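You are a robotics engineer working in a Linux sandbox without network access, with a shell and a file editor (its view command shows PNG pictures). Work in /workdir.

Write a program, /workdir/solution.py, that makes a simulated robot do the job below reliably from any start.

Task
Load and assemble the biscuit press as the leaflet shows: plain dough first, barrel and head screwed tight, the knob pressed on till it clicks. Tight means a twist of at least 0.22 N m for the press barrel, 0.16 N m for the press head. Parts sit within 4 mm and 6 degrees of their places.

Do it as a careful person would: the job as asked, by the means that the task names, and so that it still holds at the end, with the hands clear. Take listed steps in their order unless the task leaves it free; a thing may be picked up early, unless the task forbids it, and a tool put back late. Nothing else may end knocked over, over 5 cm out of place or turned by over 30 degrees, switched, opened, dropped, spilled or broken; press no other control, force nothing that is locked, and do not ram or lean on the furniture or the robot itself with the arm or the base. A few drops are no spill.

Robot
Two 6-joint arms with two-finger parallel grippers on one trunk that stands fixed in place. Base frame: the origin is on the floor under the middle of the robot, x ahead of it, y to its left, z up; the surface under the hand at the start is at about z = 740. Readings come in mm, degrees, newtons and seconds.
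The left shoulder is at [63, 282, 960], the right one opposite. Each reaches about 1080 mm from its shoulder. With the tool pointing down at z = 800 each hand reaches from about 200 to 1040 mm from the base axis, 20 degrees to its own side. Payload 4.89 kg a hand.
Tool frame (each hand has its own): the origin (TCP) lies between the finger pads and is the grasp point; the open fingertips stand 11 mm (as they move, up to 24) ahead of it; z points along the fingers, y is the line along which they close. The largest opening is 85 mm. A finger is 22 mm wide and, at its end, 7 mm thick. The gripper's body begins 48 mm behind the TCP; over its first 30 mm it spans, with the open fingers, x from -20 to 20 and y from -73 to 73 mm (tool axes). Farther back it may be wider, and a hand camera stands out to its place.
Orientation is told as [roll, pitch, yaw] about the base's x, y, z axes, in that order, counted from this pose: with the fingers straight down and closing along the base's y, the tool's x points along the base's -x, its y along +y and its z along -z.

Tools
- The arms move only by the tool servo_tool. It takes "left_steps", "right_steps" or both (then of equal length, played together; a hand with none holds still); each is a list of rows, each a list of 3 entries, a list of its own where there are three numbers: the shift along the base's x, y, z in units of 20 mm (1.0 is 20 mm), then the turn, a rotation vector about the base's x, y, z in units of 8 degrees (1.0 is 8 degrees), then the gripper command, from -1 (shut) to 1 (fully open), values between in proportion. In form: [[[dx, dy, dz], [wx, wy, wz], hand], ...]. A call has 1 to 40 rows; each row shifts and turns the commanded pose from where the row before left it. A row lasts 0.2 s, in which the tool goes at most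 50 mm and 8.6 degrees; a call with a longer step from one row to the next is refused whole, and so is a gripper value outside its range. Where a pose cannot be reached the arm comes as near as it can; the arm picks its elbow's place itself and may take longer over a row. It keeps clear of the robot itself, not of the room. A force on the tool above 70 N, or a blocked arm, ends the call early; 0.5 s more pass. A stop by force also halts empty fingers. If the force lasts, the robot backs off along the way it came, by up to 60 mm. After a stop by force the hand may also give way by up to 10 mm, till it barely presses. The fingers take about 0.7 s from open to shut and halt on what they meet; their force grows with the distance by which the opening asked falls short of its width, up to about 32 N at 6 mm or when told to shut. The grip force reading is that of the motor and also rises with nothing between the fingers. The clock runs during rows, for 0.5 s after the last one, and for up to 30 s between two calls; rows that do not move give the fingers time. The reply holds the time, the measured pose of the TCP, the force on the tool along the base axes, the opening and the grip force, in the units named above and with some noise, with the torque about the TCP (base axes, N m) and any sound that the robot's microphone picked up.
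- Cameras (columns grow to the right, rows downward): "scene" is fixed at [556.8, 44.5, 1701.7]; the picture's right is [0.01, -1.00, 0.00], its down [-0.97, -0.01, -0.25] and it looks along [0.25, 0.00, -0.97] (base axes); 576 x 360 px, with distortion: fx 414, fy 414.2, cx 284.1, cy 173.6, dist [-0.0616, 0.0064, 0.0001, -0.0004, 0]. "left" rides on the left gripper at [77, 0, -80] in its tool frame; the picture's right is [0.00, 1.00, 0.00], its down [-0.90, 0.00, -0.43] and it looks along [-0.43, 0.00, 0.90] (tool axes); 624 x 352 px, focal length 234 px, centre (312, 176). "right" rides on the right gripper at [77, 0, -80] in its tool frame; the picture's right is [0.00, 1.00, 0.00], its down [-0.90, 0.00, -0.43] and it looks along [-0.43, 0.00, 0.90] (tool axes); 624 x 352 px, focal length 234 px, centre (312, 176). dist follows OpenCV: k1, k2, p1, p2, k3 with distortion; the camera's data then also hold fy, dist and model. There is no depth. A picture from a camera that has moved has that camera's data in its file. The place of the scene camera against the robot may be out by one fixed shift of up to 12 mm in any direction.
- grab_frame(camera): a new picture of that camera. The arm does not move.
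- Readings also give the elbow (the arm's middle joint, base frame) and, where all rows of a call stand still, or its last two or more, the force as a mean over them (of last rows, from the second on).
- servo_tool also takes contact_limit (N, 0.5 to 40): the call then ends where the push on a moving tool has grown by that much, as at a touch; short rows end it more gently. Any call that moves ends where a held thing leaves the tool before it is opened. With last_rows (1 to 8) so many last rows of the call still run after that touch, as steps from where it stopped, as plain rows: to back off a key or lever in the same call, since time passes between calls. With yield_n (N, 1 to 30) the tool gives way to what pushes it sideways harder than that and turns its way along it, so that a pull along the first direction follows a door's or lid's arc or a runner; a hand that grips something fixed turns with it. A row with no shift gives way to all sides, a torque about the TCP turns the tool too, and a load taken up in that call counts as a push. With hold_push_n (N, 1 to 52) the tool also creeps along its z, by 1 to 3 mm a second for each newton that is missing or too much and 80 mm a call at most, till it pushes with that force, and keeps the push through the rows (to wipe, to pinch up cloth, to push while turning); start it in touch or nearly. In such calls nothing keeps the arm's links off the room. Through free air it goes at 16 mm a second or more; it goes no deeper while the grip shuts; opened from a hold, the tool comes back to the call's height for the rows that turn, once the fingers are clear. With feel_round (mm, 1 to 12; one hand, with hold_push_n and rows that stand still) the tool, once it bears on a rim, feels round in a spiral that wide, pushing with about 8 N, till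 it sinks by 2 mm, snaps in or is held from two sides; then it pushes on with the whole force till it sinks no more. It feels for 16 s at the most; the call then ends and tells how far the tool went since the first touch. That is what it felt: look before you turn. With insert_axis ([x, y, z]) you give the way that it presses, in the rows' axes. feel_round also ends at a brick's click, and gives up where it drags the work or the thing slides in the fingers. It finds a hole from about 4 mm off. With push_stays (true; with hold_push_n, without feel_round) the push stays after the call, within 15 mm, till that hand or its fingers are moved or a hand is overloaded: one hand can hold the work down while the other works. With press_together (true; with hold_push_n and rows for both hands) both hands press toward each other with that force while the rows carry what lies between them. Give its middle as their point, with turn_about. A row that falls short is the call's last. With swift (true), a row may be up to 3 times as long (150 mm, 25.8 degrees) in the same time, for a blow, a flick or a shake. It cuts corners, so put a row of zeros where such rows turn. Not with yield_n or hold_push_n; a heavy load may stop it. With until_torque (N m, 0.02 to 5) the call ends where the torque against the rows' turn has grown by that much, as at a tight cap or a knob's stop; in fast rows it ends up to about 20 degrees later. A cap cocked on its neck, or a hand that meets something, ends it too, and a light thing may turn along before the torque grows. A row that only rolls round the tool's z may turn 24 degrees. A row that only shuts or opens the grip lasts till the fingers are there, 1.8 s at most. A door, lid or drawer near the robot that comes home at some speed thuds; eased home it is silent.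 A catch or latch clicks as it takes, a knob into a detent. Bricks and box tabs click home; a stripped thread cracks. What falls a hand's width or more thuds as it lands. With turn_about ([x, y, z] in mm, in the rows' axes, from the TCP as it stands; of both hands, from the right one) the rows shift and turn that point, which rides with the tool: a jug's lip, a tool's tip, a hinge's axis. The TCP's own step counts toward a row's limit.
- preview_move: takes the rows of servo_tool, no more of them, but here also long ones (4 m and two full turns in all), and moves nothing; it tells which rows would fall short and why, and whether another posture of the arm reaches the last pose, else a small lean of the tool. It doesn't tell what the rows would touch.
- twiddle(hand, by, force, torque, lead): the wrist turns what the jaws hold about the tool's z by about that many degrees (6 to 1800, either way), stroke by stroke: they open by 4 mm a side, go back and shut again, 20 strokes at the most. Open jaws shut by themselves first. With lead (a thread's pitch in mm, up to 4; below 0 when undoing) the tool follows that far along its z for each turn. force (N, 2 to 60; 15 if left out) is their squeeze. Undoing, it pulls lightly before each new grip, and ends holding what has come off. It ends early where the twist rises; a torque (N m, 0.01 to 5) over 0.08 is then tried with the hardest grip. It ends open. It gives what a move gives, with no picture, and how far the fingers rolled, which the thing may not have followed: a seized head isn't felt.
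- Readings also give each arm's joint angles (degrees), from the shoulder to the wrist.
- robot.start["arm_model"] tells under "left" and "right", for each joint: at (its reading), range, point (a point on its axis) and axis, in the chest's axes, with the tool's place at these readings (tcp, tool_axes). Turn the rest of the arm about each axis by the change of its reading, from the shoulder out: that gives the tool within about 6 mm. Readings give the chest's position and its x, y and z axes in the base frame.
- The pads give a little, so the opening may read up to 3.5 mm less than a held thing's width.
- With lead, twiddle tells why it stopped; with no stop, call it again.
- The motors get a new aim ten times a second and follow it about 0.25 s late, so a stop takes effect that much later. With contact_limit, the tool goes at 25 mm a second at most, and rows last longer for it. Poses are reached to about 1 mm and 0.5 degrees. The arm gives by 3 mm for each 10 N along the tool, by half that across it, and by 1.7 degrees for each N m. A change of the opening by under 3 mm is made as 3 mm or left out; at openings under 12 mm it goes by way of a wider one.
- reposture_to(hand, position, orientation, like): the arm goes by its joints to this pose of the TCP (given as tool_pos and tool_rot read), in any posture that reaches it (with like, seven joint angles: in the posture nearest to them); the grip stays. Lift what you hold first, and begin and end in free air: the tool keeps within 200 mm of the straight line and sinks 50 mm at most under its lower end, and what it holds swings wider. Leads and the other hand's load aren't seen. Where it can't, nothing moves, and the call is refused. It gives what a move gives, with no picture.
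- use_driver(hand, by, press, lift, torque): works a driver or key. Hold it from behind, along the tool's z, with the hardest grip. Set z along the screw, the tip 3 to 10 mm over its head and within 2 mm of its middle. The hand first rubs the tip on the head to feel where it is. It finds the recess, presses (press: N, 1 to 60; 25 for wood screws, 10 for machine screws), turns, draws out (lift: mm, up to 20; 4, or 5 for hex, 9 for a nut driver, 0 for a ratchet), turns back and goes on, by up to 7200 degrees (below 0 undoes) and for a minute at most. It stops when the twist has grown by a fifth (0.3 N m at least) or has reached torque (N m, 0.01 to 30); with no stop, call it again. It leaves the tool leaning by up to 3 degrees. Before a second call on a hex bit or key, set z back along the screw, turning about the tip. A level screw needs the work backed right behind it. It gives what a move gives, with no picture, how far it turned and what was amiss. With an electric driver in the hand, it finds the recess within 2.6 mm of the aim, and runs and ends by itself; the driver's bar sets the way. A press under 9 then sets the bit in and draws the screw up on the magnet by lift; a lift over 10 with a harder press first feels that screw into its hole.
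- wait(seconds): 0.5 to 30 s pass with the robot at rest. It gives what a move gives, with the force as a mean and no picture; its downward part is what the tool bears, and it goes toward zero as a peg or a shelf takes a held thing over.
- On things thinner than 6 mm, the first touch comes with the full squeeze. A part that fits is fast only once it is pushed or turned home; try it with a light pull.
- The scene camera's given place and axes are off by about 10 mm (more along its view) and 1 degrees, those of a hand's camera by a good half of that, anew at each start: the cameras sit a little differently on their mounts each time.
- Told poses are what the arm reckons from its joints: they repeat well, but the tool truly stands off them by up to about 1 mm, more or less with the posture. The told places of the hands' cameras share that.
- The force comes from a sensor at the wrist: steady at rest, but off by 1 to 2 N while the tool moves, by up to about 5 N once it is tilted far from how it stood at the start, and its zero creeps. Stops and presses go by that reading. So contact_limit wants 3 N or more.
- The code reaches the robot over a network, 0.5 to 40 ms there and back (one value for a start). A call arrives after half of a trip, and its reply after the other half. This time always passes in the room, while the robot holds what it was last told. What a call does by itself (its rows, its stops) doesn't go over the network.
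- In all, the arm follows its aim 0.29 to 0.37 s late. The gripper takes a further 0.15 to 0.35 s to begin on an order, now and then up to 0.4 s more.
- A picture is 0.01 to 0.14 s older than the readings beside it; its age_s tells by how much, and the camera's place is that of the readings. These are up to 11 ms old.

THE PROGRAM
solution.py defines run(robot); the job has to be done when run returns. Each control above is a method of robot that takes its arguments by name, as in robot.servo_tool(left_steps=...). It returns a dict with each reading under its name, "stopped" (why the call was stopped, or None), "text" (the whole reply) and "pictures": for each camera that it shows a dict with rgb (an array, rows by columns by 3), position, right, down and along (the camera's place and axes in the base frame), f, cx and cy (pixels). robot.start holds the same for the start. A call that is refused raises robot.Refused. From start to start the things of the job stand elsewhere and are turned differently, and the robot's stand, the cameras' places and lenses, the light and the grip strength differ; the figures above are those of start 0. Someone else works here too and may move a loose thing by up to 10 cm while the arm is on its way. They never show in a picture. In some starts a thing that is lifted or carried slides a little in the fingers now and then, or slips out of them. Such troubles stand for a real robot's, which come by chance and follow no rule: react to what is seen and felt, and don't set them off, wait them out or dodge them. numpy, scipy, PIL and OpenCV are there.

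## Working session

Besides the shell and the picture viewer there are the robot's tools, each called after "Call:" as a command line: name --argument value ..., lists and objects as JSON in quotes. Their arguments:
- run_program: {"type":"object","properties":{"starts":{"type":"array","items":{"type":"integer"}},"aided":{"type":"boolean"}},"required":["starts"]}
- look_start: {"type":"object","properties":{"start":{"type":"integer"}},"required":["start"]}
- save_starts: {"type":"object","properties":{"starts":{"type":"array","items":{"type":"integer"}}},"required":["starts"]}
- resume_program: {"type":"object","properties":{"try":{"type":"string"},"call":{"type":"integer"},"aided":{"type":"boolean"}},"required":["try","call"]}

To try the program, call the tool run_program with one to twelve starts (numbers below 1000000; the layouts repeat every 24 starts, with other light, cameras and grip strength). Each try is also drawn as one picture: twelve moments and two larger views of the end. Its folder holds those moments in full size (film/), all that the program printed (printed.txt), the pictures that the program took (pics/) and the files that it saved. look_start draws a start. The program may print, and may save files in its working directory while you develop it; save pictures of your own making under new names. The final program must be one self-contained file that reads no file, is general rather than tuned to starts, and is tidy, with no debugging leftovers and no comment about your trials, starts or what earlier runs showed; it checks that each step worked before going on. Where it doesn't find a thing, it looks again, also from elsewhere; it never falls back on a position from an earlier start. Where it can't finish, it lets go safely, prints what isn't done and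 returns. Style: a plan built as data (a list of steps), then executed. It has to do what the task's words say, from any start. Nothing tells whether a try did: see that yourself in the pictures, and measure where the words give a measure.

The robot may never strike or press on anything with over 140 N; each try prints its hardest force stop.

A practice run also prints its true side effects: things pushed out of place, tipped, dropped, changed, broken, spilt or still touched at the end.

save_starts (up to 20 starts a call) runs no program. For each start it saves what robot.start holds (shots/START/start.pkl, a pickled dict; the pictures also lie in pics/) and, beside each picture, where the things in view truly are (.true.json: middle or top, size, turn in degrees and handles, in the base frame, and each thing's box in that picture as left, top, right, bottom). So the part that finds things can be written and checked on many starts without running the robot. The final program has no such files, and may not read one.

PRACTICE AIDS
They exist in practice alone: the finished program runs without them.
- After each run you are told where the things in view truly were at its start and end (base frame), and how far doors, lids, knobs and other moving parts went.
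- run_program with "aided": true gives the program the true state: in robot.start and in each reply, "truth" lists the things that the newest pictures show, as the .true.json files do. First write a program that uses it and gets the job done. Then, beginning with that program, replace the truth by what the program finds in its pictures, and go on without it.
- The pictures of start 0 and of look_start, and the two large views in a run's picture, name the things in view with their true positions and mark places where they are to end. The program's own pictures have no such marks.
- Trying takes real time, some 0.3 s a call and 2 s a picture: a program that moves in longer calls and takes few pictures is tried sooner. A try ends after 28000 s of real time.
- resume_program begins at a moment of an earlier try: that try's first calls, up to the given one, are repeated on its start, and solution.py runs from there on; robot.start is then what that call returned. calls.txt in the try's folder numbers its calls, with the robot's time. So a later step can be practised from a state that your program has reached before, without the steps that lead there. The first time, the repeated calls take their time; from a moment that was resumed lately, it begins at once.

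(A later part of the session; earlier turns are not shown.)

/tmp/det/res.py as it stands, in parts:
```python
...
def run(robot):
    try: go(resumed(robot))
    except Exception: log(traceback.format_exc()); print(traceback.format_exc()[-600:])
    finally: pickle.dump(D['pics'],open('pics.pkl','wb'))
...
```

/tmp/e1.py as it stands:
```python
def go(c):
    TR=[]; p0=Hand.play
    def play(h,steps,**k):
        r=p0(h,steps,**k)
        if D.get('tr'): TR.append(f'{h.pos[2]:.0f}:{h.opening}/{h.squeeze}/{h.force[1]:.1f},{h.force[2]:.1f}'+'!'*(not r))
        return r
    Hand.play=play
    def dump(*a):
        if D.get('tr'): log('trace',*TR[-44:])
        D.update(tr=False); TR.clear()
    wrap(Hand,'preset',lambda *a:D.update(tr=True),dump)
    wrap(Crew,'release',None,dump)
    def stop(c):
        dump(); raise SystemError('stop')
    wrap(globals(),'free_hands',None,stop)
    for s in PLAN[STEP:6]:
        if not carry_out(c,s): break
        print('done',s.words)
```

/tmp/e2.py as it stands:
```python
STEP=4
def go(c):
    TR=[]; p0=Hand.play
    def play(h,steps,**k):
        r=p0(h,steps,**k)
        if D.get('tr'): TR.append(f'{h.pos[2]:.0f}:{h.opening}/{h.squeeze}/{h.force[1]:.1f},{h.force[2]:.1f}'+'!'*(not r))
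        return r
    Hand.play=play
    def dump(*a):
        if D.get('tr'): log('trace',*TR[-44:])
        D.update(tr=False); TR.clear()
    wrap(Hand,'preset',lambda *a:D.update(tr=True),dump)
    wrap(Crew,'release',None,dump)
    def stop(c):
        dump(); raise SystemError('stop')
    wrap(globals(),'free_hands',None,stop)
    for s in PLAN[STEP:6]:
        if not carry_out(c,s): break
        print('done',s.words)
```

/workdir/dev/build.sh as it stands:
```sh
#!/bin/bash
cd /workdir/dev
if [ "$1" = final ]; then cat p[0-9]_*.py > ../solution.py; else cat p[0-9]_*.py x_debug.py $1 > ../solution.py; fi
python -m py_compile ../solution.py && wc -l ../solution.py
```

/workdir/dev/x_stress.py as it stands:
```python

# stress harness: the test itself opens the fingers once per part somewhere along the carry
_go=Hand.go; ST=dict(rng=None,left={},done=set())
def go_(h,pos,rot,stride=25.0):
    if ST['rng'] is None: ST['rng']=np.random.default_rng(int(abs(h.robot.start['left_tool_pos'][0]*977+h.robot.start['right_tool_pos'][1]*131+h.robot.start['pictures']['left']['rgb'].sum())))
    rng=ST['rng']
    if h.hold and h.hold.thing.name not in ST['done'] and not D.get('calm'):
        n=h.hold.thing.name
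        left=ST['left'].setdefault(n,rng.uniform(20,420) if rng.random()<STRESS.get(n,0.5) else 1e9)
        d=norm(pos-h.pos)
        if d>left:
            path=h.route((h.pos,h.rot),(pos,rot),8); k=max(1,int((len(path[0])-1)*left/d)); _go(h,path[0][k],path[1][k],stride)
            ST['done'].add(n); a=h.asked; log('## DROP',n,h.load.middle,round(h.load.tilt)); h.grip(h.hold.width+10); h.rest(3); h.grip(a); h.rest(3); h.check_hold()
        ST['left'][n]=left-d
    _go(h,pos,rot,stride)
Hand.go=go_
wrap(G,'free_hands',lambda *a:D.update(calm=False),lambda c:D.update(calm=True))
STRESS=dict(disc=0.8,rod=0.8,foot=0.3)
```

Call:
run_program --starts '[132,133,134,135,136,137,138,139,140,141,142,143]' --aided true

```text
start 132: the program ran to its end; ended at 1726 s after 1150 calls; force stops 0; side effects: none; picture: runs/069_start132/film.png
truly, at the start (base frame, mm): biscuit press foot middle [853.0, 38.0, 765.0], turned -92.0 degrees; star disc middle [901.0, 267.0, 793.0], turned -92.0 degrees; plain dough log middle [970.0, 71.0, 769.0], turned -71.0 degrees; cocoa dough log middle [772.0, -76.0, 769.0], turned -132.0 degrees; press piston middle [729.0, -156.0, 765.0], turned -141.0 degrees; press rod middle [898.0, 197.0, 813.0], turned -92.0 degrees; press barrel middle [817.0, 150.0, 802.0], turned -92.0 degrees; press head middle [727.0, 61.0, 765.0], turned -88.0 degrees; press knob middle [908.0, -244.0, 752.0], turned -98.0 degrees; beech holder middle [900.0, 237.0, 772.0], turned -92.0 degrees; green prep board middle [854.0, 78.0, 746.0], turned -92.0 degrees
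truly, at the end (base frame, mm): biscuit press foot middle [755.0, 28.0, 765.0], turned -97.0 degrees; press piston middle [755.0, 28.0, 853.0], turned -147.0 degrees; press rod middle [755.0, 28.0, 907.0], turned -103.0 degrees; press barrel middle [755.0, 28.0, 820.0], turned 43.0 degrees; press head middle [755.0, 28.0, 874.0], turned 61.0 degrees; press knob middle [755.0, 28.0, 963.0], turned -48.0 degrees; door middle [250.0, 722.0, 999.0], turned to 0.0 degrees (shut 0.0, open 100.0)
truly, parts that move: door lever turns from 0 (shut) to 40 (open) degrees: -0 at the start, -0 to -0 on the way, -0 at the end; door turns from 0 (shut) to 100 (open) degrees: 0 at the start, 0 to 0 on the way, 0 at the end
done: stand the foot within reach
done: lay the disc in the foot
done: screw the barrel on
barrel tightened with 0.37 N m
done: tighten the barrel
load the plain dough: the plain is not between the fingers
done: load the plain dough
done: load the cocoa dough
put the piston in: the piston is not between the fingers
done: put the piston in
screw the head on: the head is not between the fingers
done: screw the head on
head tightened with 0.29 N m
done: tighten the head
put the rod in: the rod is not between the fingers
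done: put the rod in
done: press the knob on

start 133: the program ran to its end; ended at 1396 s after 972 calls; force stops 0; side effects: none; picture: runs/069_start133/film.png
truly, at the start (base frame, mm): biscuit press foot middle [865.0, 72.0, 765.0], turned -99.0 degrees; star disc middle [879.0, 311.0, 793.0], turned -91.0 degrees; plain dough log middle [701.0, 310.0, 769.0], turned -153.0 degrees; cocoa dough log middle [768.0, -148.0, 769.0], turned -119.0 degrees; press piston middle [705.0, 85.0, 765.0], turned -128.0 degrees; press rod middle [878.0, 241.0, 813.0], turned -91.0 degrees; press barrel middle [797.0, 193.0, 802.0], turned -91.0 degrees; press head middle [930.0, -154.0, 765.0], turned 114.0 degrees; press knob middle [845.0, -80.0, 764.0], turned -178.0 degrees; beech holder middle [879.0, 281.0, 772.0], turned -91.0 degrees; green prep board middle [835.0, 122.0, 746.0], turned -91.0 degrees
truly, at the end (base frame, mm): biscuit press foot middle [770.0, -3.0, 765.0], turned -120.0 degrees; press rod middle [769.0, -2.0, 907.0], turned -91.0 degrees; press barrel middle [770.0, -3.0, 820.0], turned 27.0 degrees; press head middle [770.0, -3.0, 874.0], turned -17.0 degrees; press knob middle [769.0, -2.0, 963.0], turned -54.0 degrees
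truly, parts that move: door turns from 0 (shut) to 100 (open) degrees: 0 at the start, 0 to 0 on the way, 0 at the end
done: stand the foot within reach
done: lay the disc in the foot
screw the barrel on: the barrel is not between the fingers
done: screw the barrel on
barrel tightened with 0.39 N m
done: tighten the barrel
done: load the plain dough
done: load the cocoa dough
done: put the piston in
screw the head on: the head is not between the fingers
done: screw the head on
head tightened with 0.28 N m
done: tighten the head
done: put the rod in
press the knob on: the knob is not between the fingers
done: press the knob on

start 134: the program ran to its end; ended at 943 s after 596 calls; force stops 0; side effects: none; picture: runs/069_start134/film.png
truly, at the start (base frame, mm): biscuit press foot middle [843.0, 39.0, 765.0], turned 40.0 degrees; star disc middle [840.0, 270.0, 793.0], turned -89.0 degrees; plain dough log middle [686.0, 238.0, 769.0], turned 89.0 degrees; cocoa dough log middle [670.0, -147.0, 769.0], turned 65.0 degrees; press piston middle [896.0, -193.0, 765.0], turned 92.0 degrees; press rod middle [841.0, 201.0, 813.0], turned -89.0 degrees; press barrel middle [762.0, 149.0, 802.0], turned -89.0 degrees; press head middle [670.0, 78.0, 765.0], turned 168.0 degrees; press knob middle [865.0, -121.0, 764.0], turned -118.0 degrees; beech holder middle [841.0, 240.0, 772.0], turned -89.0 degrees
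truly, at the end (base frame, mm): biscuit press foot middle [766.0, 4.0, 765.0], turned 40.0 degrees; star disc middle [796.0, 110.0, 753.0], turned -102.0 degrees; plain dough log middle [686.0, 238.0, 769.0], turned 89.0 degrees; cocoa dough log middle [670.0, -147.0, 769.0], turned 65.0 degrees; press piston middle [896.0, -193.0, 765.0], turned 92.0 degrees; press rod middle [841.0, 201.0, 813.0], turned -89.0 degrees; press barrel middle [762.0, 149.0, 802.0], turned -89.0 degrees; press head middle [670.0, 78.0, 765.0], turned 168.0 degrees; press knob middle [865.0, -121.0, 764.0], turned -118.0 degrees
truly, parts that move: door turns from 0 (shut) to 100 (open) degrees: 0 at the start, 0 to 0 on the way, 0 at the end
done: stand the foot within reach
lay the disc in the foot: the disc is not between the fingers
lay the disc in the foot: there is no way to take the disc
lay the disc in the foot: there is no way to take the disc
lay the disc in the foot: there is no way to take the disc
lay the disc in the foot: there is no way to take the disc
lay the disc in the foot: there is no way to take the disc
lay the disc in the foot: there is no way to take the disc
lay the disc in the foot: there is no way to take the disc
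NOT DONE: lay the disc in the foot
NOT DONE: screw the barrel on
NOT DONE: tighten the barrel
NOT DONE: load the plain dough
NOT DONE: load the cocoa dough
NOT DONE: put the piston in
NOT DONE: screw the head on
NOT DONE: tighten the head
NOT DONE: put the rod in
NOT DONE: press the knob on

start 135: the program ran to its end; ended at 2247 s after 1498 calls; force stops 0; side effects: none; picture: runs/069_start135/film.png
truly, at the start (base frame, mm): biscuit press foot middle [860.0, -76.0, 765.0], turned -87.0 degrees; star disc middle [889.0, 156.0, 793.0], turned -87.0 degrees; plain dough log middle [811.0, 242.0, 769.0], turned 59.0 degrees; cocoa dough log middle [941.0, -34.0, 769.0], turned -8.0 degrees; press piston middle [770.0, -207.0, 765.0], turned 9.0 degrees; press rod middle [892.0, 86.0, 813.0], turned -87.0 degrees; press barrel middle [819.0, 16.0, 776.0], turned 28.0 degrees; press head middle [746.0, -110.0, 765.0], turned -172.0 degrees; press knob middle [871.0, -269.0, 764.0], turned 29.0 degrees; beech holder middle [890.0, 126.0, 772.0], turned -87.0 degrees; door lever middle [539.0, 622.0, 1021.0], turned to -0.0 degrees (shut 0.0, open 40.0)
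truly, at the end (base frame, mm): biscuit press foot middle [759.0, 16.0, 765.0], turned -106.0 degrees; press rod middle [759.0, 16.0, 907.0], turned -74.0 degrees; press barrel middle [759.0, 16.0, 820.0], turned -105.0 degrees; press head middle [759.0, 16.0, 874.0], turned -18.0 degrees; press knob middle [759.0, 16.0, 963.0], turned -84.0 degrees; door lever middle [539.0, 622.0, 1021.0], turned to -0.0 degrees (shut 0.0, open 40.0); door middle [250.0, 622.0, 999.0], turned to 0.0 degrees (shut 0.0, open 100.0)
truly, parts that move: door lever turns from 0 (shut) to 40 (open) degrees: -0 at the start, -0 to -0 on the way, -0 at the end; door turns from 0 (shut) to 100 (open) degrees: 0 at the start, 0 to 0 on the way, 0 at the end
done: stand the foot within reach
lay the disc in the foot: the disc is not between the fingers
done: lay the disc in the foot
screw the barrel on: the barrel takes no thread
done: screw the barrel on
barrel tightened with 0.40 N m
done: tighten the barrel
done: load the plain dough
done: load the cocoa dough
put the piston in: the piston is not between the fingers
done: put the piston in
screw the head on: the head is not between the fingers
done: screw the head on
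head tightened with 0.27 N m
done: tighten the head
put the rod in: the rod is not between the fingers
while drawing back: the left hand cannot reach [ 892.   86. 1036.]
while drawing back: the left hand cannot reach [ 892.   86. 1036.]
while drawing back: the left hand cannot reach [ 892.   86. 1036.]
done: put the rod in
done: press the knob on

start 136: the program ran to its end; ended at 2064 s after 1331 calls; force stops 0; side effects: press cocoa on the floor; picture: runs/069_start136/film.png
truly, at the start (base frame, mm): biscuit press foot middle [833.0, 12.0, 765.0], turned 94.0 degrees; star disc middle [832.0, 237.0, 793.0], turned -90.0 degrees; plain dough log middle [681.0, -32.0, 769.0], turned 32.0 degrees; cocoa dough log middle [885.0, -299.0, 759.0], turned -160.0 degrees; press piston middle [757.0, -266.0, 760.0], turned -120.0 degrees; press rod middle [832.0, 167.0, 813.0], turned -90.0 degrees; press barrel middle [752.0, 117.0, 802.0], turned -90.0 degrees; press head middle [915.0, 110.0, 765.0], turned 12.0 degrees; press knob middle [858.0, -199.0, 764.0], turned -145.0 degrees; beech holder middle [832.0, 207.0, 772.0], turned -90.0 degrees; green prep board middle [791.0, 47.0, 746.0], turned -90.0 degrees
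truly, at the end (base frame, mm): biscuit press foot middle [777.0, -5.0, 765.0], turned 75.0 degrees; plain dough log middle [776.0, -6.0, 788.0], turned 26.0 degrees; cocoa dough log middle [486.0, -425.0, 19.0], turned -83.0 degrees; press piston middle [757.0, -266.0, 760.0], turned -120.0 degrees; press rod middle [832.0, 167.0, 813.0], turned -90.0 degrees; press barrel middle [777.0, -5.0, 820.0], turned 30.0 degrees; press head middle [915.0, 110.0, 765.0], turned 12.0 degrees; press knob middle [858.0, -200.0, 764.0], turned -145.0 degrees
truly, parts that move: door turns from 0 (shut) to 100 (open) degrees: 0 at the start, 0 to 0 on the way, 0 at the end
done: stand the foot within reach
done: lay the disc in the foot
done: screw the barrel on
barrel tightened with 0.47 N m
done: tighten the barrel
load the plain dough: the plain is not between the fingers
done: load the plain dough
load the cocoa dough: the cocoa is not between the fingers
load the cocoa dough: the cocoa is not between the fingers
load the cocoa dough: the cocoa is not in the press
load the cocoa dough: the cocoa is not in the press
load the cocoa dough: the cocoa is not in the press
load the cocoa dough: the cocoa is not in the press
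load the cocoa dough: the cocoa is not in the press
load the cocoa dough: the cocoa is not in the press
NOT DONE: load the cocoa dough
NOT DONE: put the piston in
NOT DONE: screw the head on
NOT DONE: tighten the head
NOT DONE: put the rod in
NOT DONE: press the knob on

start 137: the program ran to its end; ended at 2118 s after 1474 calls; force stops 0; side effects: none; picture: runs/069_start137/film.png
truly, at the start (base frame, mm): biscuit press foot middle [871.0, -3.0, 765.0], turned 1.0 degrees; star disc middle [868.0, 176.0, 793.0], turned -94.0 degrees; plain dough log middle [868.0, 267.0, 769.0], turned 6.0 degrees; cocoa dough log middle [741.0, -276.0, 769.0], turned 51.0 degrees; press piston middle [765.0, -97.0, 765.0], turned 33.0 degrees; press rod middle [863.0, 106.0, 813.0], turned -94.0 degrees; press barrel middle [770.0, 16.0, 776.0], turned 84.0 degrees; press head middle [887.0, -202.0, 765.0], turned 158.0 degrees; press knob middle [856.0, -279.0, 764.0], turned -64.0 degrees; door lever middle [489.0, 622.0, 1021.0], turned to -0.0 degrees (shut 0.0, open 40.0); beech holder middle [866.0, 146.0, 772.0], turned -94.0 degrees
truly, at the end (base frame, mm): biscuit press foot middle [720.0, 5.0, 765.0], turned -24.0 degrees; press rod middle [720.0, 4.0, 907.0], turned -105.0 degrees; press barrel middle [720.0, 5.0, 820.0], turned 46.0 degrees; press head middle [720.0, 5.0, 874.0], turned 0.0 degrees; press knob middle [720.0, 4.0, 963.0], turned -178.0 degrees; door lever middle [489.0, 622.0, 1021.0], turned to -0.0 degrees (shut 0.0, open 40.0)
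truly, parts that move: door lever turns from 0 (shut) to 40 (open) degrees: -0 at the start, -0 to -0 on the way, -0 at the end; door turns from 0 (shut) to 100 (open) degrees: 0 at the start, 0 to 0 on the way, 0 at the end
stand the foot within reach: the foot is not between the fingers
done: stand the foot within reach
lay the disc in the foot: the disc is not between the fingers
done: lay the disc in the foot
screw the barrel on: the barrel takes no thread
done: screw the barrel on
barrel tightened with 0.40 N m
done: tighten the barrel
load the plain dough: the plain is not between the fingers
done: load the plain dough
done: load the cocoa dough
done: put the piston in
done: screw the head on
head tightened with 0.29 N m
done: tighten the head
put the rod in: the rod is not between the fingers
done: put the rod in
done: press the knob on

start 138: the program ran to its end; ended at 1196 s after 777 calls; force stops 0; side effects: none; picture: runs/069_start138/film.png
truly, at the start (base frame, mm): biscuit press foot middle [867.0, 66.0, 765.0], turned 171.0 degrees; star disc middle [867.0, 275.0, 793.0], turned -93.0 degrees; plain dough log middle [689.0, 199.0, 769.0], turned 94.0 degrees; cocoa dough log middle [683.0, 54.0, 769.0], turned 54.0 degrees; press piston middle [895.0, -154.0, 765.0], turned -164.0 degrees; press rod middle [863.0, 205.0, 813.0], turned -93.0 degrees; press barrel middle [781.0, 159.0, 802.0], turned -93.0 degrees; press head middle [726.0, -37.0, 765.0], turned 67.0 degrees; press knob middle [835.0, -174.0, 764.0], turned -93.0 degrees
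truly, at the end (base frame, mm): biscuit press foot middle [773.0, 1.0, 765.0], turned 168.0 degrees; star disc middle [812.0, 197.0, 753.0], turned -51.0 degrees; plain dough log middle [689.0, 199.0, 769.0], turned 94.0 degrees; cocoa dough log middle [683.0, 54.0, 769.0], turned 54.0 degrees; press piston middle [895.0, -154.0, 765.0], turned -164.0 degrees; press rod middle [864.0, 206.0, 813.0], turned -93.0 degrees; press barrel middle [781.0, 159.0, 802.0], turned -93.0 degrees; press head middle [729.0, -165.0, 765.0], turned 68.0 degrees; press knob middle [835.0, -174.0, 764.0], turned -93.0 degrees
truly, parts that move: door turns from 0 (shut) to 100 (open) degrees: 0 at the start, 0 to 0 on the way, 0 at the end
stand the foot within reach: the foot is not between the fingers
done: stand the foot within reach
lay the disc in the foot: the disc is not between the fingers
lay the disc in the foot: there is no way to take the disc
lay the disc in the foot: there is no way to take the disc
lay the disc in the foot: there is no way to take the disc
lay the disc in the foot: there is no way to take the disc
lay the disc in the foot: there is no way to take the disc
lay the disc in the foot: there is no way to take the disc
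lay the disc in the foot: there is no way to take the disc
NOT DONE: lay the disc in the foot
NOT DONE: screw the barrel on
NOT DONE: tighten the barrel
NOT DONE: load the plain dough
NOT DONE: load the cocoa dough
NOT DONE: put the piston in
NOT DONE: screw the head on
NOT DONE: tighten the head
NOT DONE: put the rod in
NOT DONE: press the knob on

start 139: the program ran to its end; ended at 2028 s after 1383 calls; force stops 0; side effects: none; picture: runs/069_start139/film.png
truly, at the start (base frame, mm): biscuit press foot middle [904.0, -91.0, 765.0], turned -89.0 degrees; star disc middle [895.0, 185.0, 793.0], turned -90.0 degrees; plain dough log middle [782.0, 191.0, 769.0], turned 99.0 degrees; cocoa dough log middle [968.0, 75.0, 769.0], turned -58.0 degrees; press piston middle [751.0, -318.0, 760.0], turned -109.0 degrees; press rod middle [895.0, 115.0, 813.0], turned -90.0 degrees; press barrel middle [815.0, 65.0, 802.0], turned -90.0 degrees; press head middle [722.0, -90.0, 765.0], turned -1.0 degrees; press knob middle [918.0, -232.0, 764.0], turned 5.0 degrees
truly, at the end (base frame, mm): biscuit press foot middle [759.0, 2.0, 765.0], turned -89.0 degrees; press rod middle [759.0, 2.0, 907.0], turned -90.0 degrees; press barrel middle [759.0, 2.0, 820.0], turned 49.0 degrees; press head middle [759.0, 2.0, 874.0], turned 123.0 degrees; press knob middle [759.0, 2.0, 963.0], turned -87.0 degrees; door middle [250.0, 622.0, 999.0], turned to 0.0 degrees (shut 0.0, open 100.0)
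truly, parts that move: door turns from 0 (shut) to 100 (open) degrees: 0 at the start, 0 to 0 on the way, 0 at the end
done: stand the foot within reach
lay the disc in the foot: the disc is not between the fingers
lay the disc in the foot: the disc is no longer where it was seen
lay the disc in the foot: the disc is no longer where it was seen
done: lay the disc in the foot
done: screw the barrel on
barrel tightened with 0.34 N m
done: tighten the barrel
done: load the plain dough
done: load the cocoa dough
done: put the piston in
screw the head on: the head is not between the fingers
done: screw the head on
head tightened with 0.25 N m
done: tighten the head
done: put the rod in
press the knob on: the knob is not between the fingers
done: press the knob on

start 140: the program ran to its end; ended at 2823 s after 2035 calls; force stops 0; side effects: none; picture: runs/069_start140/film.png
truly, at the start (base frame, mm): biscuit press foot middle [817.0, -40.0, 765.0], turned -4.0 degrees; star disc middle [887.0, 208.0, 793.0], turned -89.0 degrees; plain dough log middle [810.0, 252.0, 769.0], turned -127.0 degrees; cocoa dough log middle [737.0, -300.0, 764.0], turned -55.0 degrees; press piston middle [977.0, -111.0, 765.0], turned -82.0 degrees; press rod middle [888.0, 138.0, 813.0], turned -89.0 degrees; press barrel middle [851.0, 67.0, 776.0], turned 78.0 degrees; press head middle [729.0, 69.0, 765.0], turned -46.0 degrees; press knob middle [862.0, -311.0, 758.0], turned -5.0 degrees; door lever middle [539.0, 622.0, 1021.0], turned to -0.0 degrees (shut 0.0, open 40.0); beech holder middle [887.0, 178.0, 772.0], turned -89.0 degrees
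truly, at the end (base frame, mm): biscuit press foot middle [752.0, -36.0, 765.0], turned -10.0 degrees; plain dough log middle [769.0, 124.0, 771.0], turned 120.0 degrees; cocoa dough log middle [737.0, -301.0, 764.0], turned -56.0 degrees; press piston middle [977.0, -111.0, 765.0], turned -82.0 degrees; press rod middle [888.0, 138.0, 813.0], turned -89.0 degrees; press barrel middle [752.0, -36.0, 820.0], turned 25.0 degrees; press head middle [729.0, 69.0, 765.0], turned -46.0 degrees; press knob middle [862.0, -311.0, 758.0], turned -5.0 degrees; door lever middle [539.0, 622.0, 1021.0], turned to -0.0 degrees (shut 0.0, open 40.0); door middle [250.0, 622.0, 999.0], turned to 0.0 degrees (shut 0.0, open 100.0)
truly, parts that move: door lever turns from 0 (shut) to 40 (open) degrees: -0 at the start, -0 to -0 on the way, -0 at the end; door turns from 0 (shut) to 100 (open) degrees: 0 at the start, 0 to 0 on the way, 0 at the end
done: stand the foot within reach
done: lay the disc in the foot
screw the barrel on: the barrel takes no thread
done: screw the barrel on
barrel tightened with 0.40 N m
done: tighten the barrel
load the plain dough: the plain is not between the fingers
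load the plain dough: the fingers do not slide over the dough
load the plain dough: the fingers do not slide over the dough
load the plain dough: the fingers do not slide over the dough
load the plain dough: the fingers do not slide over the dough
load the plain dough: the fingers do not slide over the dough
load the plain dough: the fingers do not slide over the dough
load the plain dough: the fingers do not slide over the dough
NOT DONE: load the plain dough
NOT DONE: load the cocoa dough
NOT DONE: put the piston in
NOT DONE: screw the head on
NOT DONE: tighten the head
NOT DONE: put the rod in
NOT DONE: press the knob on

start 141: the program ran to its end; ended at 1755 s after 1229 calls; force stops 0; side effects: none; picture: runs/069_start141/film.png
truly, at the start (base frame, mm): biscuit press foot middle [878.0, -29.0, 765.0], turned -109.0 degrees; star disc middle [846.0, 186.0, 793.0], turned -90.0 degrees; plain dough log middle [758.0, 264.0, 769.0], turned -24.0 degrees; cocoa dough log middle [683.0, 24.0, 769.0], turned -51.0 degrees; press piston middle [799.0, -198.0, 765.0], turned 51.0 degrees; press rod middle [846.0, 117.0, 813.0], turned -90.0 degrees; press barrel middle [778.0, -55.0, 777.0], turned -4.0 degrees; press head middle [928.0, -212.0, 765.0], turned -52.0 degrees; press knob middle [851.0, -298.0, 764.0], turned 96.0 degrees; beech holder middle [846.0, 156.0, 772.0], turned -90.0 degrees; green prep board middle [807.0, -4.0, 746.0], turned -90.0 degrees
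truly, at the end (base frame, mm): biscuit press foot middle [706.0, 104.0, 765.0], turned -77.0 degrees; press rod middle [706.0, 103.0, 907.0], turned -77.0 degrees; press barrel middle [706.0, 104.0, 820.0], turned -121.0 degrees; press head middle [706.0, 104.0, 874.0], turned 101.0 degrees; press knob middle [706.0, 103.0, 963.0], turned -8.0 degrees
truly, parts that move: door turns from 0 (shut) to 100 (open) degrees: 0 at the start, 0 to 0 on the way, 0 at the end
stand the foot within reach: the foot is not between the fingers
done: stand the foot within reach
done: lay the disc in the foot
done: screw the barrel on
barrel tightened with 0.42 N m
done: tighten the barrel
done: load the plain dough
done: load the cocoa dough
done: put the piston in
screw the head on: the head is not between the fingers
done: screw the head on
tighten the head: the press is no longer where it was seen
head tightened with 0.25 N m
done: tighten the head
put the rod in: the rod is not between the fingers
done: put the rod in
done: press the knob on

start 142: the program ran to its end; ended at 1506 s after 900 calls; force stops 0; side effects: none; picture: runs/069_start142/film.png
truly, at the start (base frame, mm): biscuit press foot middle [814.0, 87.0, 765.0], turned -90.0 degrees; star disc middle [855.0, 317.0, 793.0], turned -90.0 degrees; plain dough log middle [957.0, 292.0, 769.0], turned -93.0 degrees; cocoa dough log middle [940.0, 110.0, 769.0], turned 139.0 degrees; press piston middle [736.0, -67.0, 765.0], turned -150.0 degrees; press rod middle [855.0, 247.0, 813.0], turned -90.0 degrees; press barrel middle [775.0, 197.0, 802.0], turned -90.0 degrees; press head middle [693.0, 16.0, 765.0], turned -116.0 degrees; press knob middle [823.0, -192.0, 752.0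], turned 69.0 degrees; beech holder middle [855.0, 287.0, 772.0], turned -90.0 degrees; door lever middle [489.0, 772.0, 1021.0], turned to -0.0 degrees (shut 0.0, open 40.0); green prep board middle [814.0, 127.0, 746.0], turned -90.0 degrees
truly, at the end (base frame, mm): biscuit press foot middle [786.0, 4.0, 765.0], turned -90.0 degrees; star disc middle [863.0, 277.0, 783.0], turned -92.0 degrees; plain dough log middle [957.0, 292.0, 769.0], turned -93.0 degrees; cocoa dough log middle [940.0, 110.0, 769.0], turned 139.0 degrees; press piston middle [736.0, -67.0, 765.0], turned -150.0 degrees; press rod middle [855.0, 247.0, 813.0], turned -90.0 degrees; press barrel middle [775.0, 197.0, 802.0], turned -90.0 degrees; press head middle [693.0, 16.0, 765.0], turned -116.0 degrees; press knob middle [823.0, -192.0, 752.0], turned 69.0 degrees; door lever middle [489.0, 772.0, 1021.0], turned to -0.0 degrees (shut 0.0, open 40.0)
truly, parts that move: door lever turns from 0 (shut) to 40 (open) degrees: -0 at the start, -0 to -0 on the way, -0 at the end; door turns from 0 (shut) to 100 (open) degrees: 0 at the start, 0 to 0 on the way, 0 at the end
done: stand the foot within reach
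lay the disc in the foot: the disc is not between the fingers
lay the disc in the foot: the disc is not in the press
lay the disc in the foot: the disc is not in the press
lay the disc in the foot: the disc is not in the press
lay the disc in the foot: the disc is not in the press
lay the disc in the foot: the disc is not in the press
lay the disc in the foot: the disc is not in the press
lay the disc in the foot: the disc is not in the press
NOT DONE: lay the disc in the foot
NOT DONE: screw the barrel on
NOT DONE: tighten the barrel
NOT DONE: load the plain dough
NOT DONE: load the cocoa dough
NOT DONE: put the piston in
NOT DONE: screw the head on
NOT DONE: tighten the head
NOT DONE: put the rod in
NOT DONE: press the knob on

start 143: the program ran to its end; ended at 2770 s after 2079 calls; force stops 0; side effects: none; picture: runs/069_start143/film.png
truly, at the start (base frame, mm): biscuit press foot middle [806.0, 62.0, 765.0], turned -14.0 degrees; star disc middle [853.0, 329.0, 793.0], turned -88.0 degrees; plain dough log middle [726.0, 274.0, 769.0], turned -115.0 degrees; cocoa dough log middle [684.0, 167.0, 769.0], turned -105.0 degrees; press piston middle [688.0, -48.0, 765.0], turned 67.0 degrees; press rod middle [855.0, 259.0, 813.0], turned -88.0 degrees; press barrel middle [844.0, 184.0, 776.0], turned 92.0 degrees; press head middle [947.0, -117.0, 765.0], turned -121.0 degrees; press knob middle [815.0, -79.0, 764.0], turned 63.0 degrees; beech holder middle [854.0, 299.0, 772.0], turned -88.0 degrees; green prep board middle [819.0, 138.0, 746.0], turned -88.0 degrees
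truly, at the end (base frame, mm): biscuit press foot middle [747.0, 46.0, 765.0], turned -38.0 degrees; star disc middle [747.0, 46.0, 769.0], turned -116.0 degrees; plain dough log middle [718.0, 133.0, 771.0], turned -155.0 degrees; cocoa dough log middle [684.0, 167.0, 769.0], turned -105.0 degrees; press piston middle [688.0, -48.0, 765.0], turned 67.0 degrees; press rod middle [855.0, 259.0, 813.0], turned -88.0 degrees; press barrel middle [747.0, 46.0, 820.0], turned -28.0 degrees; press head middle [947.0, -117.0, 765.0], turned -121.0 degrees; press knob middle [815.0, -79.0, 764.0], turned 63.0 degrees
truly, parts that move: door turns from 0 (shut) to 100 (open) degrees: 0 at the start, 0 to 0 on the way, 0 at the end
done: stand the foot within reach
done: lay the disc in the foot
screw the barrel on: the barrel is not between the fingers
done: screw the barrel on
barrel tightened with 0.32 N m
done: tighten the barrel
load the plain dough: the plain is not between the fingers
load the plain dough: the fingers do not slide over the dough
load the plain dough: the fingers do not slide over the dough
load the plain dough: the fingers do not slide over the dough
load the plain dough: the fingers do not slide over the dough
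load the plain dough: the fingers do not slide over the dough
load the plain dough: the fingers do not slide over the dough
load the plain dough: the fingers do not slide over the dough
NOT DONE: load the plain dough
NOT DONE: load the cocoa dough
NOT DONE: put the piston in
NOT DONE: screw the head on
NOT DONE: tighten the head
NOT DONE: put the rod in
NOT DONE: press the knob on
```

```bash
cd /workdir
f(){ grep -v "hold_push\|press pic\|until_torque\|survey\|contact_limit" runs/069_start$1/log.txt | grep -A$3 "$2" | head -$4 | cut -c1-170; }; f 136 "end load the plain" 22 22; echo; f 140 "DROP plain" 12 13; echo; f 143 "DROP plain" 9 10;  echo; f 139 "DROP disc" 14 15
```

```text
[477 t715] == end load the plain dough True cpu 36s
[486 t729] search cocoa [68] 2 [884.0, -299.0, 760.0] err [-0.7, 0.3, 0.7] tilt 89.9/93 m=0.80 0.4s
[488 t736] pick cocoa right [884.6, -311.9, 771.43] yaw -89 slant 45 lean 45.0 open 56.6 cost 48.19
[503 t753] preset 35.55 35.3
[528 t782] cradle 35.55 36.0 1.2
[533 t786]   load cocoa pic 72 seen-exp [0.0, 0.0, 0.0] [0.0, -0.0, -0.0] true-exp [0.74, -0.4, 0.54] 93 col 0.73 sq 1.3
[533 t786] picked w 36.0 in hand [13.21, -0.0, 30.47] [-0.71, 0.0, -0.71]
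[535 t790] ## DROP cocoa [701.68, -295.27, 810.04] 0
[543 t799] !! TROUBLE <run_path>.Trouble: the cocoa is not between the fingers
[600 t907] search cocoa [84] 2 [702.0, -269.0, 765.0] err [-0.3, -0.5, -0.3] tilt 32.6/60 m=0.48 2.4s
[602 t914] pick cocoa right [706.83, -276.83, 785.73] yaw -55 slant 18 lean 15.0 open 56.6 cost 46.91
[617 t932] preset 35.55 35.3
[638 t958] preset 35.75 35.7
[667 t990] preset 36.2 36.0
[688 t1016]     r 1 [0.0, 0.0, 0.0] {} [707.1, -275.5, 822.5] F [0.3, -0.3, 0.8] T 0.01 w 37.1 0.1  ['heard: thud']
[698 t1028] preset 36.5 36.4
[719 t1054] cradle 36.5 36.4 0.0
[724 t1058] !! TROUBLE <run_path>.Trouble: the cocoa is not between the fingers
[771 t1122] search cocoa [89] 10 MISSING 3.8s
[771 t1122] search cocoa [89] 10 MISSING 4.0s
[790 t1171] search cocoa [89] 15 MISSING 5.9s
[815 t1207] search cocoa [89] 21 MISSING 8.7s

[643 t909] ## DROP plain [752.15, 93.63, 833.71] 0
[651 t918] !! TROUBLE <run_path>.Trouble: the plain is not between the fingers
[697 t980] search knob [94] 10 [861.0, -314.0, 756.0] err [-0.7, -3.1, -1.6] tilt 57.7/90 m=0.66 1.8s
[697 t980] search rod [94] 10 MISSING 12.3s
[706 t1026] search plain [104] 2 [774.0, 130.0, 772.0] err [-0.9, 0.7, 0.5] tilt 90.2/93 m=1.03 0.4s
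[708 t1031] pick plain left [766.08, 119.16, 783.18] yaw 53 slant 45 lean -45.0 open 56.6 cost 47.71
[747 t1076] preset 35.15 34.6
[782 t1115] preset 35.55 35.3
[813 t1148] preset 36.2 36.0
[848 t1187] preset 36.5 36.0
[871 t1212] !! TROUBLE <run_path>.Trouble: the fingers do not slide over the dough
[919 t1278] search knob [107] 10 [861.0, -314.0, 756.0] err [-0.8, -2.8, -1.6] tilt 57.7/90 m=0.68 1.9s
[919 t1278] search rod [107] 10 MISSING 12.8s

[504 t708] ## DROP plain [746.61, 84.13, 917.3] 0
[505 t709]     l 1 [0.0, 0.0, 0.0] {} [743.0, 84.2, 940.3] F [0.1, -0.2, 0.1] T 0.04 w 50.7 0.2  ['heard: thud']
[511 t714] !! TROUBLE <run_path>.Trouble: the plain is not between the fingers
[566 t815] search plain [84] 2 [721.0, 133.0, 772.0] err [-0.1, 0.0, 0.7] tilt 89.9/93 m=0.91 0.4s
[568 t820] pick plain left [721.64, 131.78, 788.3] yaw -60 slant 0 lean 90.0 open 56.6 cost 92.34
[583 t836] preset 35.55 35.1
[609 t864] preset 35.75 35.5
[638 t895] preset 36.2 35.9
[693 t961] preset 36.1 35.9
[717 t987] !! TROUBLE <run_path>.Trouble: the fingers do not slide over the dough

[153 t231] ## DROP disc [755.98, 2.88, 905.02] 0
[157 t236] !! TROUBLE <run_path>.Trouble: the disc is not between the fingers
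[167 t246]   truth moved star disc [894.0, 185.0, 813.0] [756.0, 2.0, 769.0] 0
[203 t298] search disc [31] 10 MISSING 4.7s
[203 t298] search disc [31] 10 MISSING 4.5s
[220 t347] search disc [31] 14 [1035.0, -279.0, 751.0] err [279.4, -281.3, -18.1] tilt 24.0/0 m=0.51 6.2s
[230 t369] search disc [45] 2 [701.0, 273.0, 756.0] err [-55.2, 270.9, -12.8] tilt 23.7/0 m=0.69 1.5s
[235 t381] pick disc left [697.7, 272.95, 776.68] yaw 0 slant 9 lean -15.0 open 65.2 cost 24.08
[237 t382] !! TROUBLE <run_path>.Trouble: the disc is no longer where it was seen
[284 t442] search disc [48] 10 MISSING 5.0s
[284 t442] search disc [48] 10 MISSING 5.0s
[302 t493] search disc [48] 14 [1035.0, -281.0, 751.0] err [278.8, -282.8, -17.8] tilt 24.8/0 m=0.50 6.4s
[312 t515] search disc [62] 2 [689.0, 263.0, 751.0] err [-67.1, 261.5, -18.2] tilt 23.8/0 m=0.84 1.5s
[317 t527] pick disc left [675.9, 263.53, 767.0] yaw 0 slant 39 lean 15.0 open 65.2 cost 48.42
[319 t528] !! TROUBLE <run_path>.Trouble: the disc is no longer where it was seen
```

```bash
cd /workdir && (echo STEP=4; cat /tmp/e1.py | sed 's/raise SystemError(.stop.)/raise SystemExit/') > /tmp/e2.py && sed -i 's/except Exception: log(traceback/except BaseException: log(traceback/; s/print(traceback.format_exc()\[-600:\])/print(traceback.format_exc()[-150:])/' dev/res.py && python dev/res.py 069_start140 697 4 /tmp/e2.py
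```

```text
2053 ../solution.py
```

Call:
resume_program --try "069_start140" --call 697 --aided true

```text
start 140: the program ran to its end; ended at 1148 s after 141 calls; force stops 0; side effects: none; picture: runs/070_start140/film.png
truly, at the start (base frame, mm): biscuit press foot middle [817.0, -40.0, 765.0], turned -4.0 degrees; star disc middle [887.0, 208.0, 793.0], turned -89.0 degrees; plain dough log middle [810.0, 252.0, 769.0], turned -127.0 degrees; cocoa dough log middle [737.0, -300.0, 764.0], turned -55.0 degrees; press piston middle [977.0, -111.0, 765.0], turned -82.0 degrees; press rod middle [888.0, 138.0, 813.0], turned -89.0 degrees; press barrel middle [851.0, 67.0, 776.0], turned 78.0 degrees; press head middle [729.0, 69.0, 765.0], turned -46.0 degrees; press knob middle [862.0, -311.0, 758.0], turned -5.0 degrees; door lever middle [539.0, 622.0, 1021.0], turned to -0.0 degrees (shut 0.0, open 40.0); beech holder middle [887.0, 178.0, 772.0], turned -89.0 degrees
truly, at the end (base frame, mm): biscuit press foot middle [752.0, -36.0, 765.0], turned -10.0 degrees; plain dough log middle [774.0, 129.0, 771.0], turned 125.0 degrees; cocoa dough log middle [737.0, -300.0, 764.0], turned -55.0 degrees; press piston middle [977.0, -111.0, 765.0], turned -82.0 degrees; press rod middle [888.0, 138.0, 813.0], turned -89.0 degrees; press barrel middle [752.0, -36.0, 820.0], turned 25.0 degrees; press head middle [729.0, 69.0, 765.0], turned -46.0 degrees; press knob middle [862.0, -311.0, 758.0], turned -5.0 degrees; beech holder middle [888.0, 178.0, 772.0], turned -89.0 degrees; green prep board middle [850.0, 17.0, 746.0], turned -89.0 degrees; biscuit press leaflet middle [1154.0, 38.0, 873.0], turned -85.0 degrees
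truly, parts that move: door lever turns from 0 (shut) to 40 (open) degrees: -0 at the start, -0 to -0 on the way, -0 at the end; door turns from 0 (shut) to 100 (open) degrees: 0 at the start, 0 to 0 on the way, 0 at the end
load the plain dough: the fingers do not slide over the dough
f before else None
      ~~~~~~^^^^^^^^
  File "solution.py", line 2049, in stop
    dump(); raise SystemExit
            ^^^^^^^^^^^^^^^^
SystemExit
```

```bash
cd /workdir && grep "trace\|pick" runs/070_*/log.txt | sed 's/8[12][0-9]:[^ ]* //g' | cut -c1-600
```

```text
[708 t1001] pick plain left [766.34, 119.17, 783.39] yaw 53 slant 45 lean -45.0 open 56.6 cost 47.52
[769 t1070] trace 809:34.6/0.0/1.9,1.8 807:34.6/0.0/1.5,1.8 805:34.6/0.0/1.5,1.6 803:35.3/0.4/1.4,3.1 802:35.6/1.5/1.6,4.3 800:36.0/2.5/2.0,6.4 799:48.5/0.1/1.5,2.0 819:48.5/0.1/1.4,1.0
[795 t1098] trace 808:35.6/0.0/1.9,1.9 805:35.6/0.1/1.7,1.6 804:35.6/0.4/1.5,1.9 802:35.6/0.0/1.0,2.5 800:36.3/1.7/2.1,4.7 799:37.0/2.8/1.6,6.4 800:49.2/0.0/1.4,2.0 817:49.2/0.0/1.8,1.7
[819 t1126] trace 809:36.0/0.0/1.5,2.2 807:36.0/0.0/1.5,2.1 805:36.0/0.1/1.0,1.5 803:36.0/0.3/1.2,2.0 801:36.3/0.3/2.0,1.6 800:37.0/1.7/1.6,3.7 798:37.3/1.9/1.5,4.8 797:37.6/2.4/1.5,6.2 799:48.5/0.0/1.7,1.3 819:48.5/0.1/1.4,1.7
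[838 t1148] trace 809:36.3/0.0/1.4,1.4 807:36.3/0.0/1.6,1.9 805:36.3/0.0/1.2,1.9 804:36.3/0.0/1.8,1.9 802:37.0/0.1/1.2,1.8 800:37.0/0.8/1.3,2.5 798:37.6/1.5/1.5,4.2 797:38.0/2.5/1.2,5.7 795:48.5/0.1/1.7,1.5 820:48.5/0.0/2.2,1.4
    self.pick(hold)
  File "solution.py", line 1309, in pick
```

```bash
cd /workdir && grep -A22 "def cradle" runs/057_start20/solution.py | head -26; grep -h "cradle" runs/068_*/log.txt runs/069_*/log.txt | awk '{print $5"/"$6}' | tr '\n' ' '; echo; grep -c preset runs/068_*/log.txt | sed 's/.*://' | tr '\n' ' '; python dev/pics.py 069_start136 84 85 86 87
```

```text
    def cradle(self, width):
        """Closes on a soft thing in small steps, and no further than it takes to carry it."""
        for final in width - np.array([3.9, 4.7, 5.5]):
            for opening in (final + 6.6, final + 3.3, final):
                self.grip(opening)
            squeezes = []
            for _ in range(10):
                self.rest(1)
                squeezes.append(self.squeeze)
            if np.mean(squeezes[2:]) > GENTLE_SQUEEZE:
                return

    def shift(self, by, stride=10.0, **options):
        count = max(1, math.ceil(norm(by) / stride))
        return self.play([(by / count, STILL)] * count, **options)

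    def roll(self, by, stride=22.0, **options):
        """Turns about the tool's own axis, counterclockwise as seen from behind the hand."""
        count = max(1, math.ceil(abs(by) / stride))
        return self.play([(STILL, -self.rot[:, 2] * by / count)] * count, **options)

    def room_to_roll(self, direction):
        angles = np.arange(5.0, 360.0, 5.0)
35.5/2.0 35.5/1.2 35.5/1.2 35.5/1.1 35.5/1.4 35.5/1.5 35.5/1.0 35.6/1.0 35.6/1.2 35.6/1.3 35.6/1.5 35.6/1.3 35.6/1.6 36.1/1.4 35.6/0.7 36.0/1.7 36.0/1.2 35.6/2.0 35.6/1.3 35.6/1.4 36.0/1.3 36.0/1.3 35.6/1.2 35.6/1.6 35.6/1.5 35.6/1.0 35.6/1.6 35.6/1.0 35.6/1.7 35.6/1.6 35.6/1.4 35.6/1.5 35.6/1.0 35.7/1.3 35.7/1.9 36.0/1.2 36.4/0.0 35.3/1.5 35.6/1.2 35.6/1.8 35.7/1.7 35.7/1.0 36.0/1.6 35.2/1.7 35.6/1.6 35.9/1.2 
2 3 2 3 2 3 2 2 2 2 2 2 
```

View /workdir/v.png

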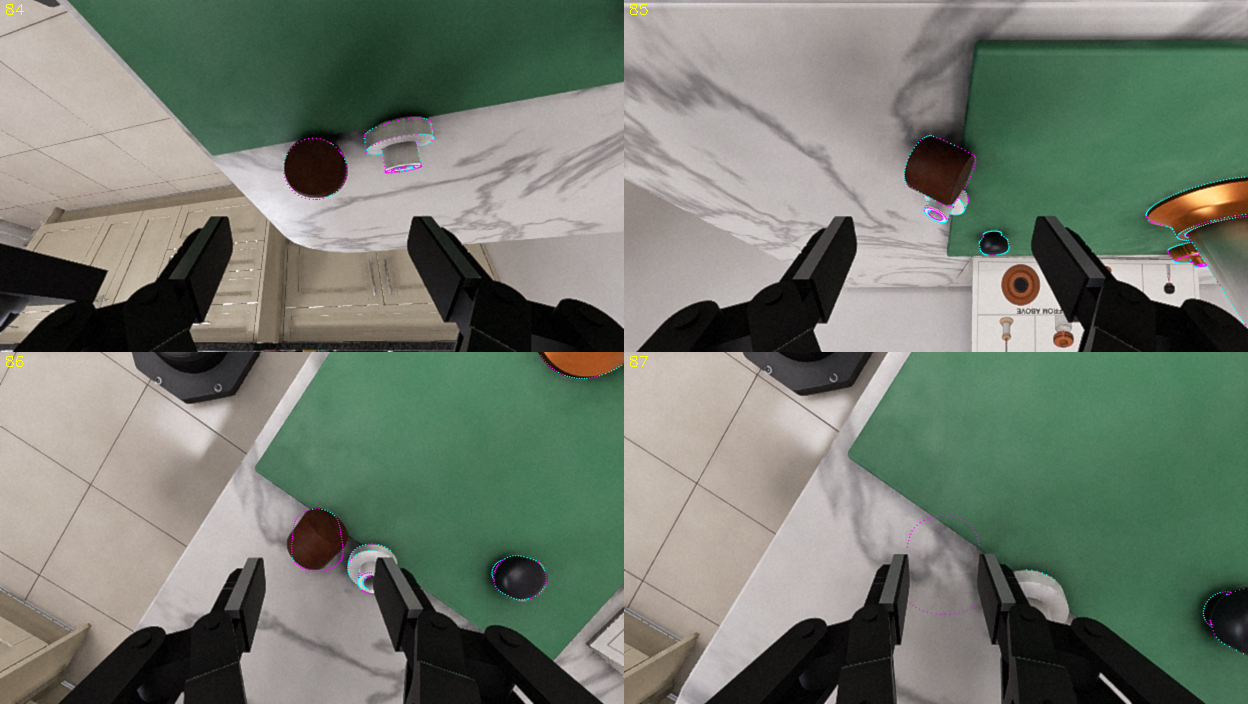

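```bash
cd /workdir/dev && cat p3_vision.py | sed -n '/def sweep/,/^def standing_at/p' | head -70; sed -n '/^def standing_at/,/^def adjust/p' p3_vision.py
```

```text
    def sweep(self, thing, moves):
        """For each of many small moves of a thing, the length of its edges that the picture bears out."""
        edges = self.edges(thing, [], 1)
        if edges is None:
            return np.zeros(len(moves))
        if self.soft_grain is None:
            self.soft_grain = cv2.GaussianBlur(self.grain(self.tones), (0, 0), 1.2) * self.open[..., None]
        x, y = edges.across[::3].T
        due = np.c_[x * x - y * y, 2 * x * y] * edges.length[::3, None] / (edges.length[::3].sum() + 10)
        return (self.sample(self.soft_grain, self.project(edges.points[::3] + moves[:, None])) * due).sum((1, 2))


@dataclass
class Edges:
    points: np.ndarray  # on the thing
    pull: np.ndarray  # pixels across the edge for each millimetre that a point moves
    across: np.ndarray  # the direction across the edge in the picture
    offset: np.ndarray  # pixels from where the edge is due to where it was found
    length: np.ndarray
    strength: np.ndarray

    def jacobian(self, pivot):
        return np.hstack([self.pull, np.radians(np.cross(self.points - pivot, self.pull))])

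    @property
    def support(self):
        """How many pixels of edge are where they are due."""
        return (self.length * self.strength * np.exp(-0.5 * (self.offset / 0.8) ** 2)).sum()


def adjust(things, pictures, others, rule, reaches=(5, 3, 2, 1.5), hands=()):
    """Fits the things' poses, and the given hands' cameras, to the edges in the pictures.

    rule(thing) gives what else is known of a pose: rows and right-hand sides, in standard deviations.
    """
    slots = {id(item): slice(6 * k, 6 * k + 6) for k, item in enumerate([*things, *hands])}
    size = 6 * len(slots)

    def spread(rows, item):
        wide = np.zeros((len(rows), size))
        wide[:, slots[id(item)]] = rows
        return wide

    lenses = {hand: hand.lens_fix for hand in hands}
    for reach in reaches:
        rows, offsets, weights = [np.zeros((0, size))], [[]], [[]]
        for picture in pictures:
            for thing in things:
                edges = picture.edges(thing, others, reach)
                if edges is None:
                    continue
                rows.append(spread(edges.jacobian(thing.middle), thing))
                if picture.hand in hands:
                    frame = np.kron(np.eye(2), picture.told_axes.T)
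                    rows[-1] -= spread(edges.jacobian(picture.eye) @ frame, picture.hand)
                offsets.append(edges.offset)
                weights.append(edges.strength * np.minimum(edges.length, 5) / 2)
        rows, offsets, weights = np.vstack(rows), np.concatenate(offsets), np.concatenate(weights)
        known = [(spread(a, thing), b) for thing in things for a, b in [rule(thing)]]
        known += [(spread(hand.lens_trust, hand), hand.lens_trust @ (lenses[hand] - hand.lens_fix)) for hand in hands]
        a, b = np.vstack([a for a, _ in known]), np.concatenate([b for _, b in known])
        step = np.zeros(size)
        for scale in np.geomspace(reach, max(0.35, reach / 5), 5):
            weighted = rows.T * weights / (1 + ((offsets - rows @ step) / scale) ** 2) ** 2
            doubt = np.linalg.inv(weighted @ rows + a.T @ a + 0.01 * np.eye(size))
            step = doubt @ (weighted @ offsets + a.T @ b)
        for thing in things:
            thing.nudge(*step[slots[id(thing)]].reshape(2, 3))
        for hand in hands:
            hand.lens_fix = hand.lens_fix + step[slots[id(hand)]]
def standing_at(z):
    """The rule for a thing that stands upright at a known height."""
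    return lambda thing: (np.eye(6)[2:5] * 30, 30 * np.r_[z - thing.pos[2], swing(thing.axis, UP)[:2]])


def only_shifted(thing):
    """The rule for a thing that can only have moved sideways."""
    return np.eye(6)[2:] * 30, np.zeros(4)
```

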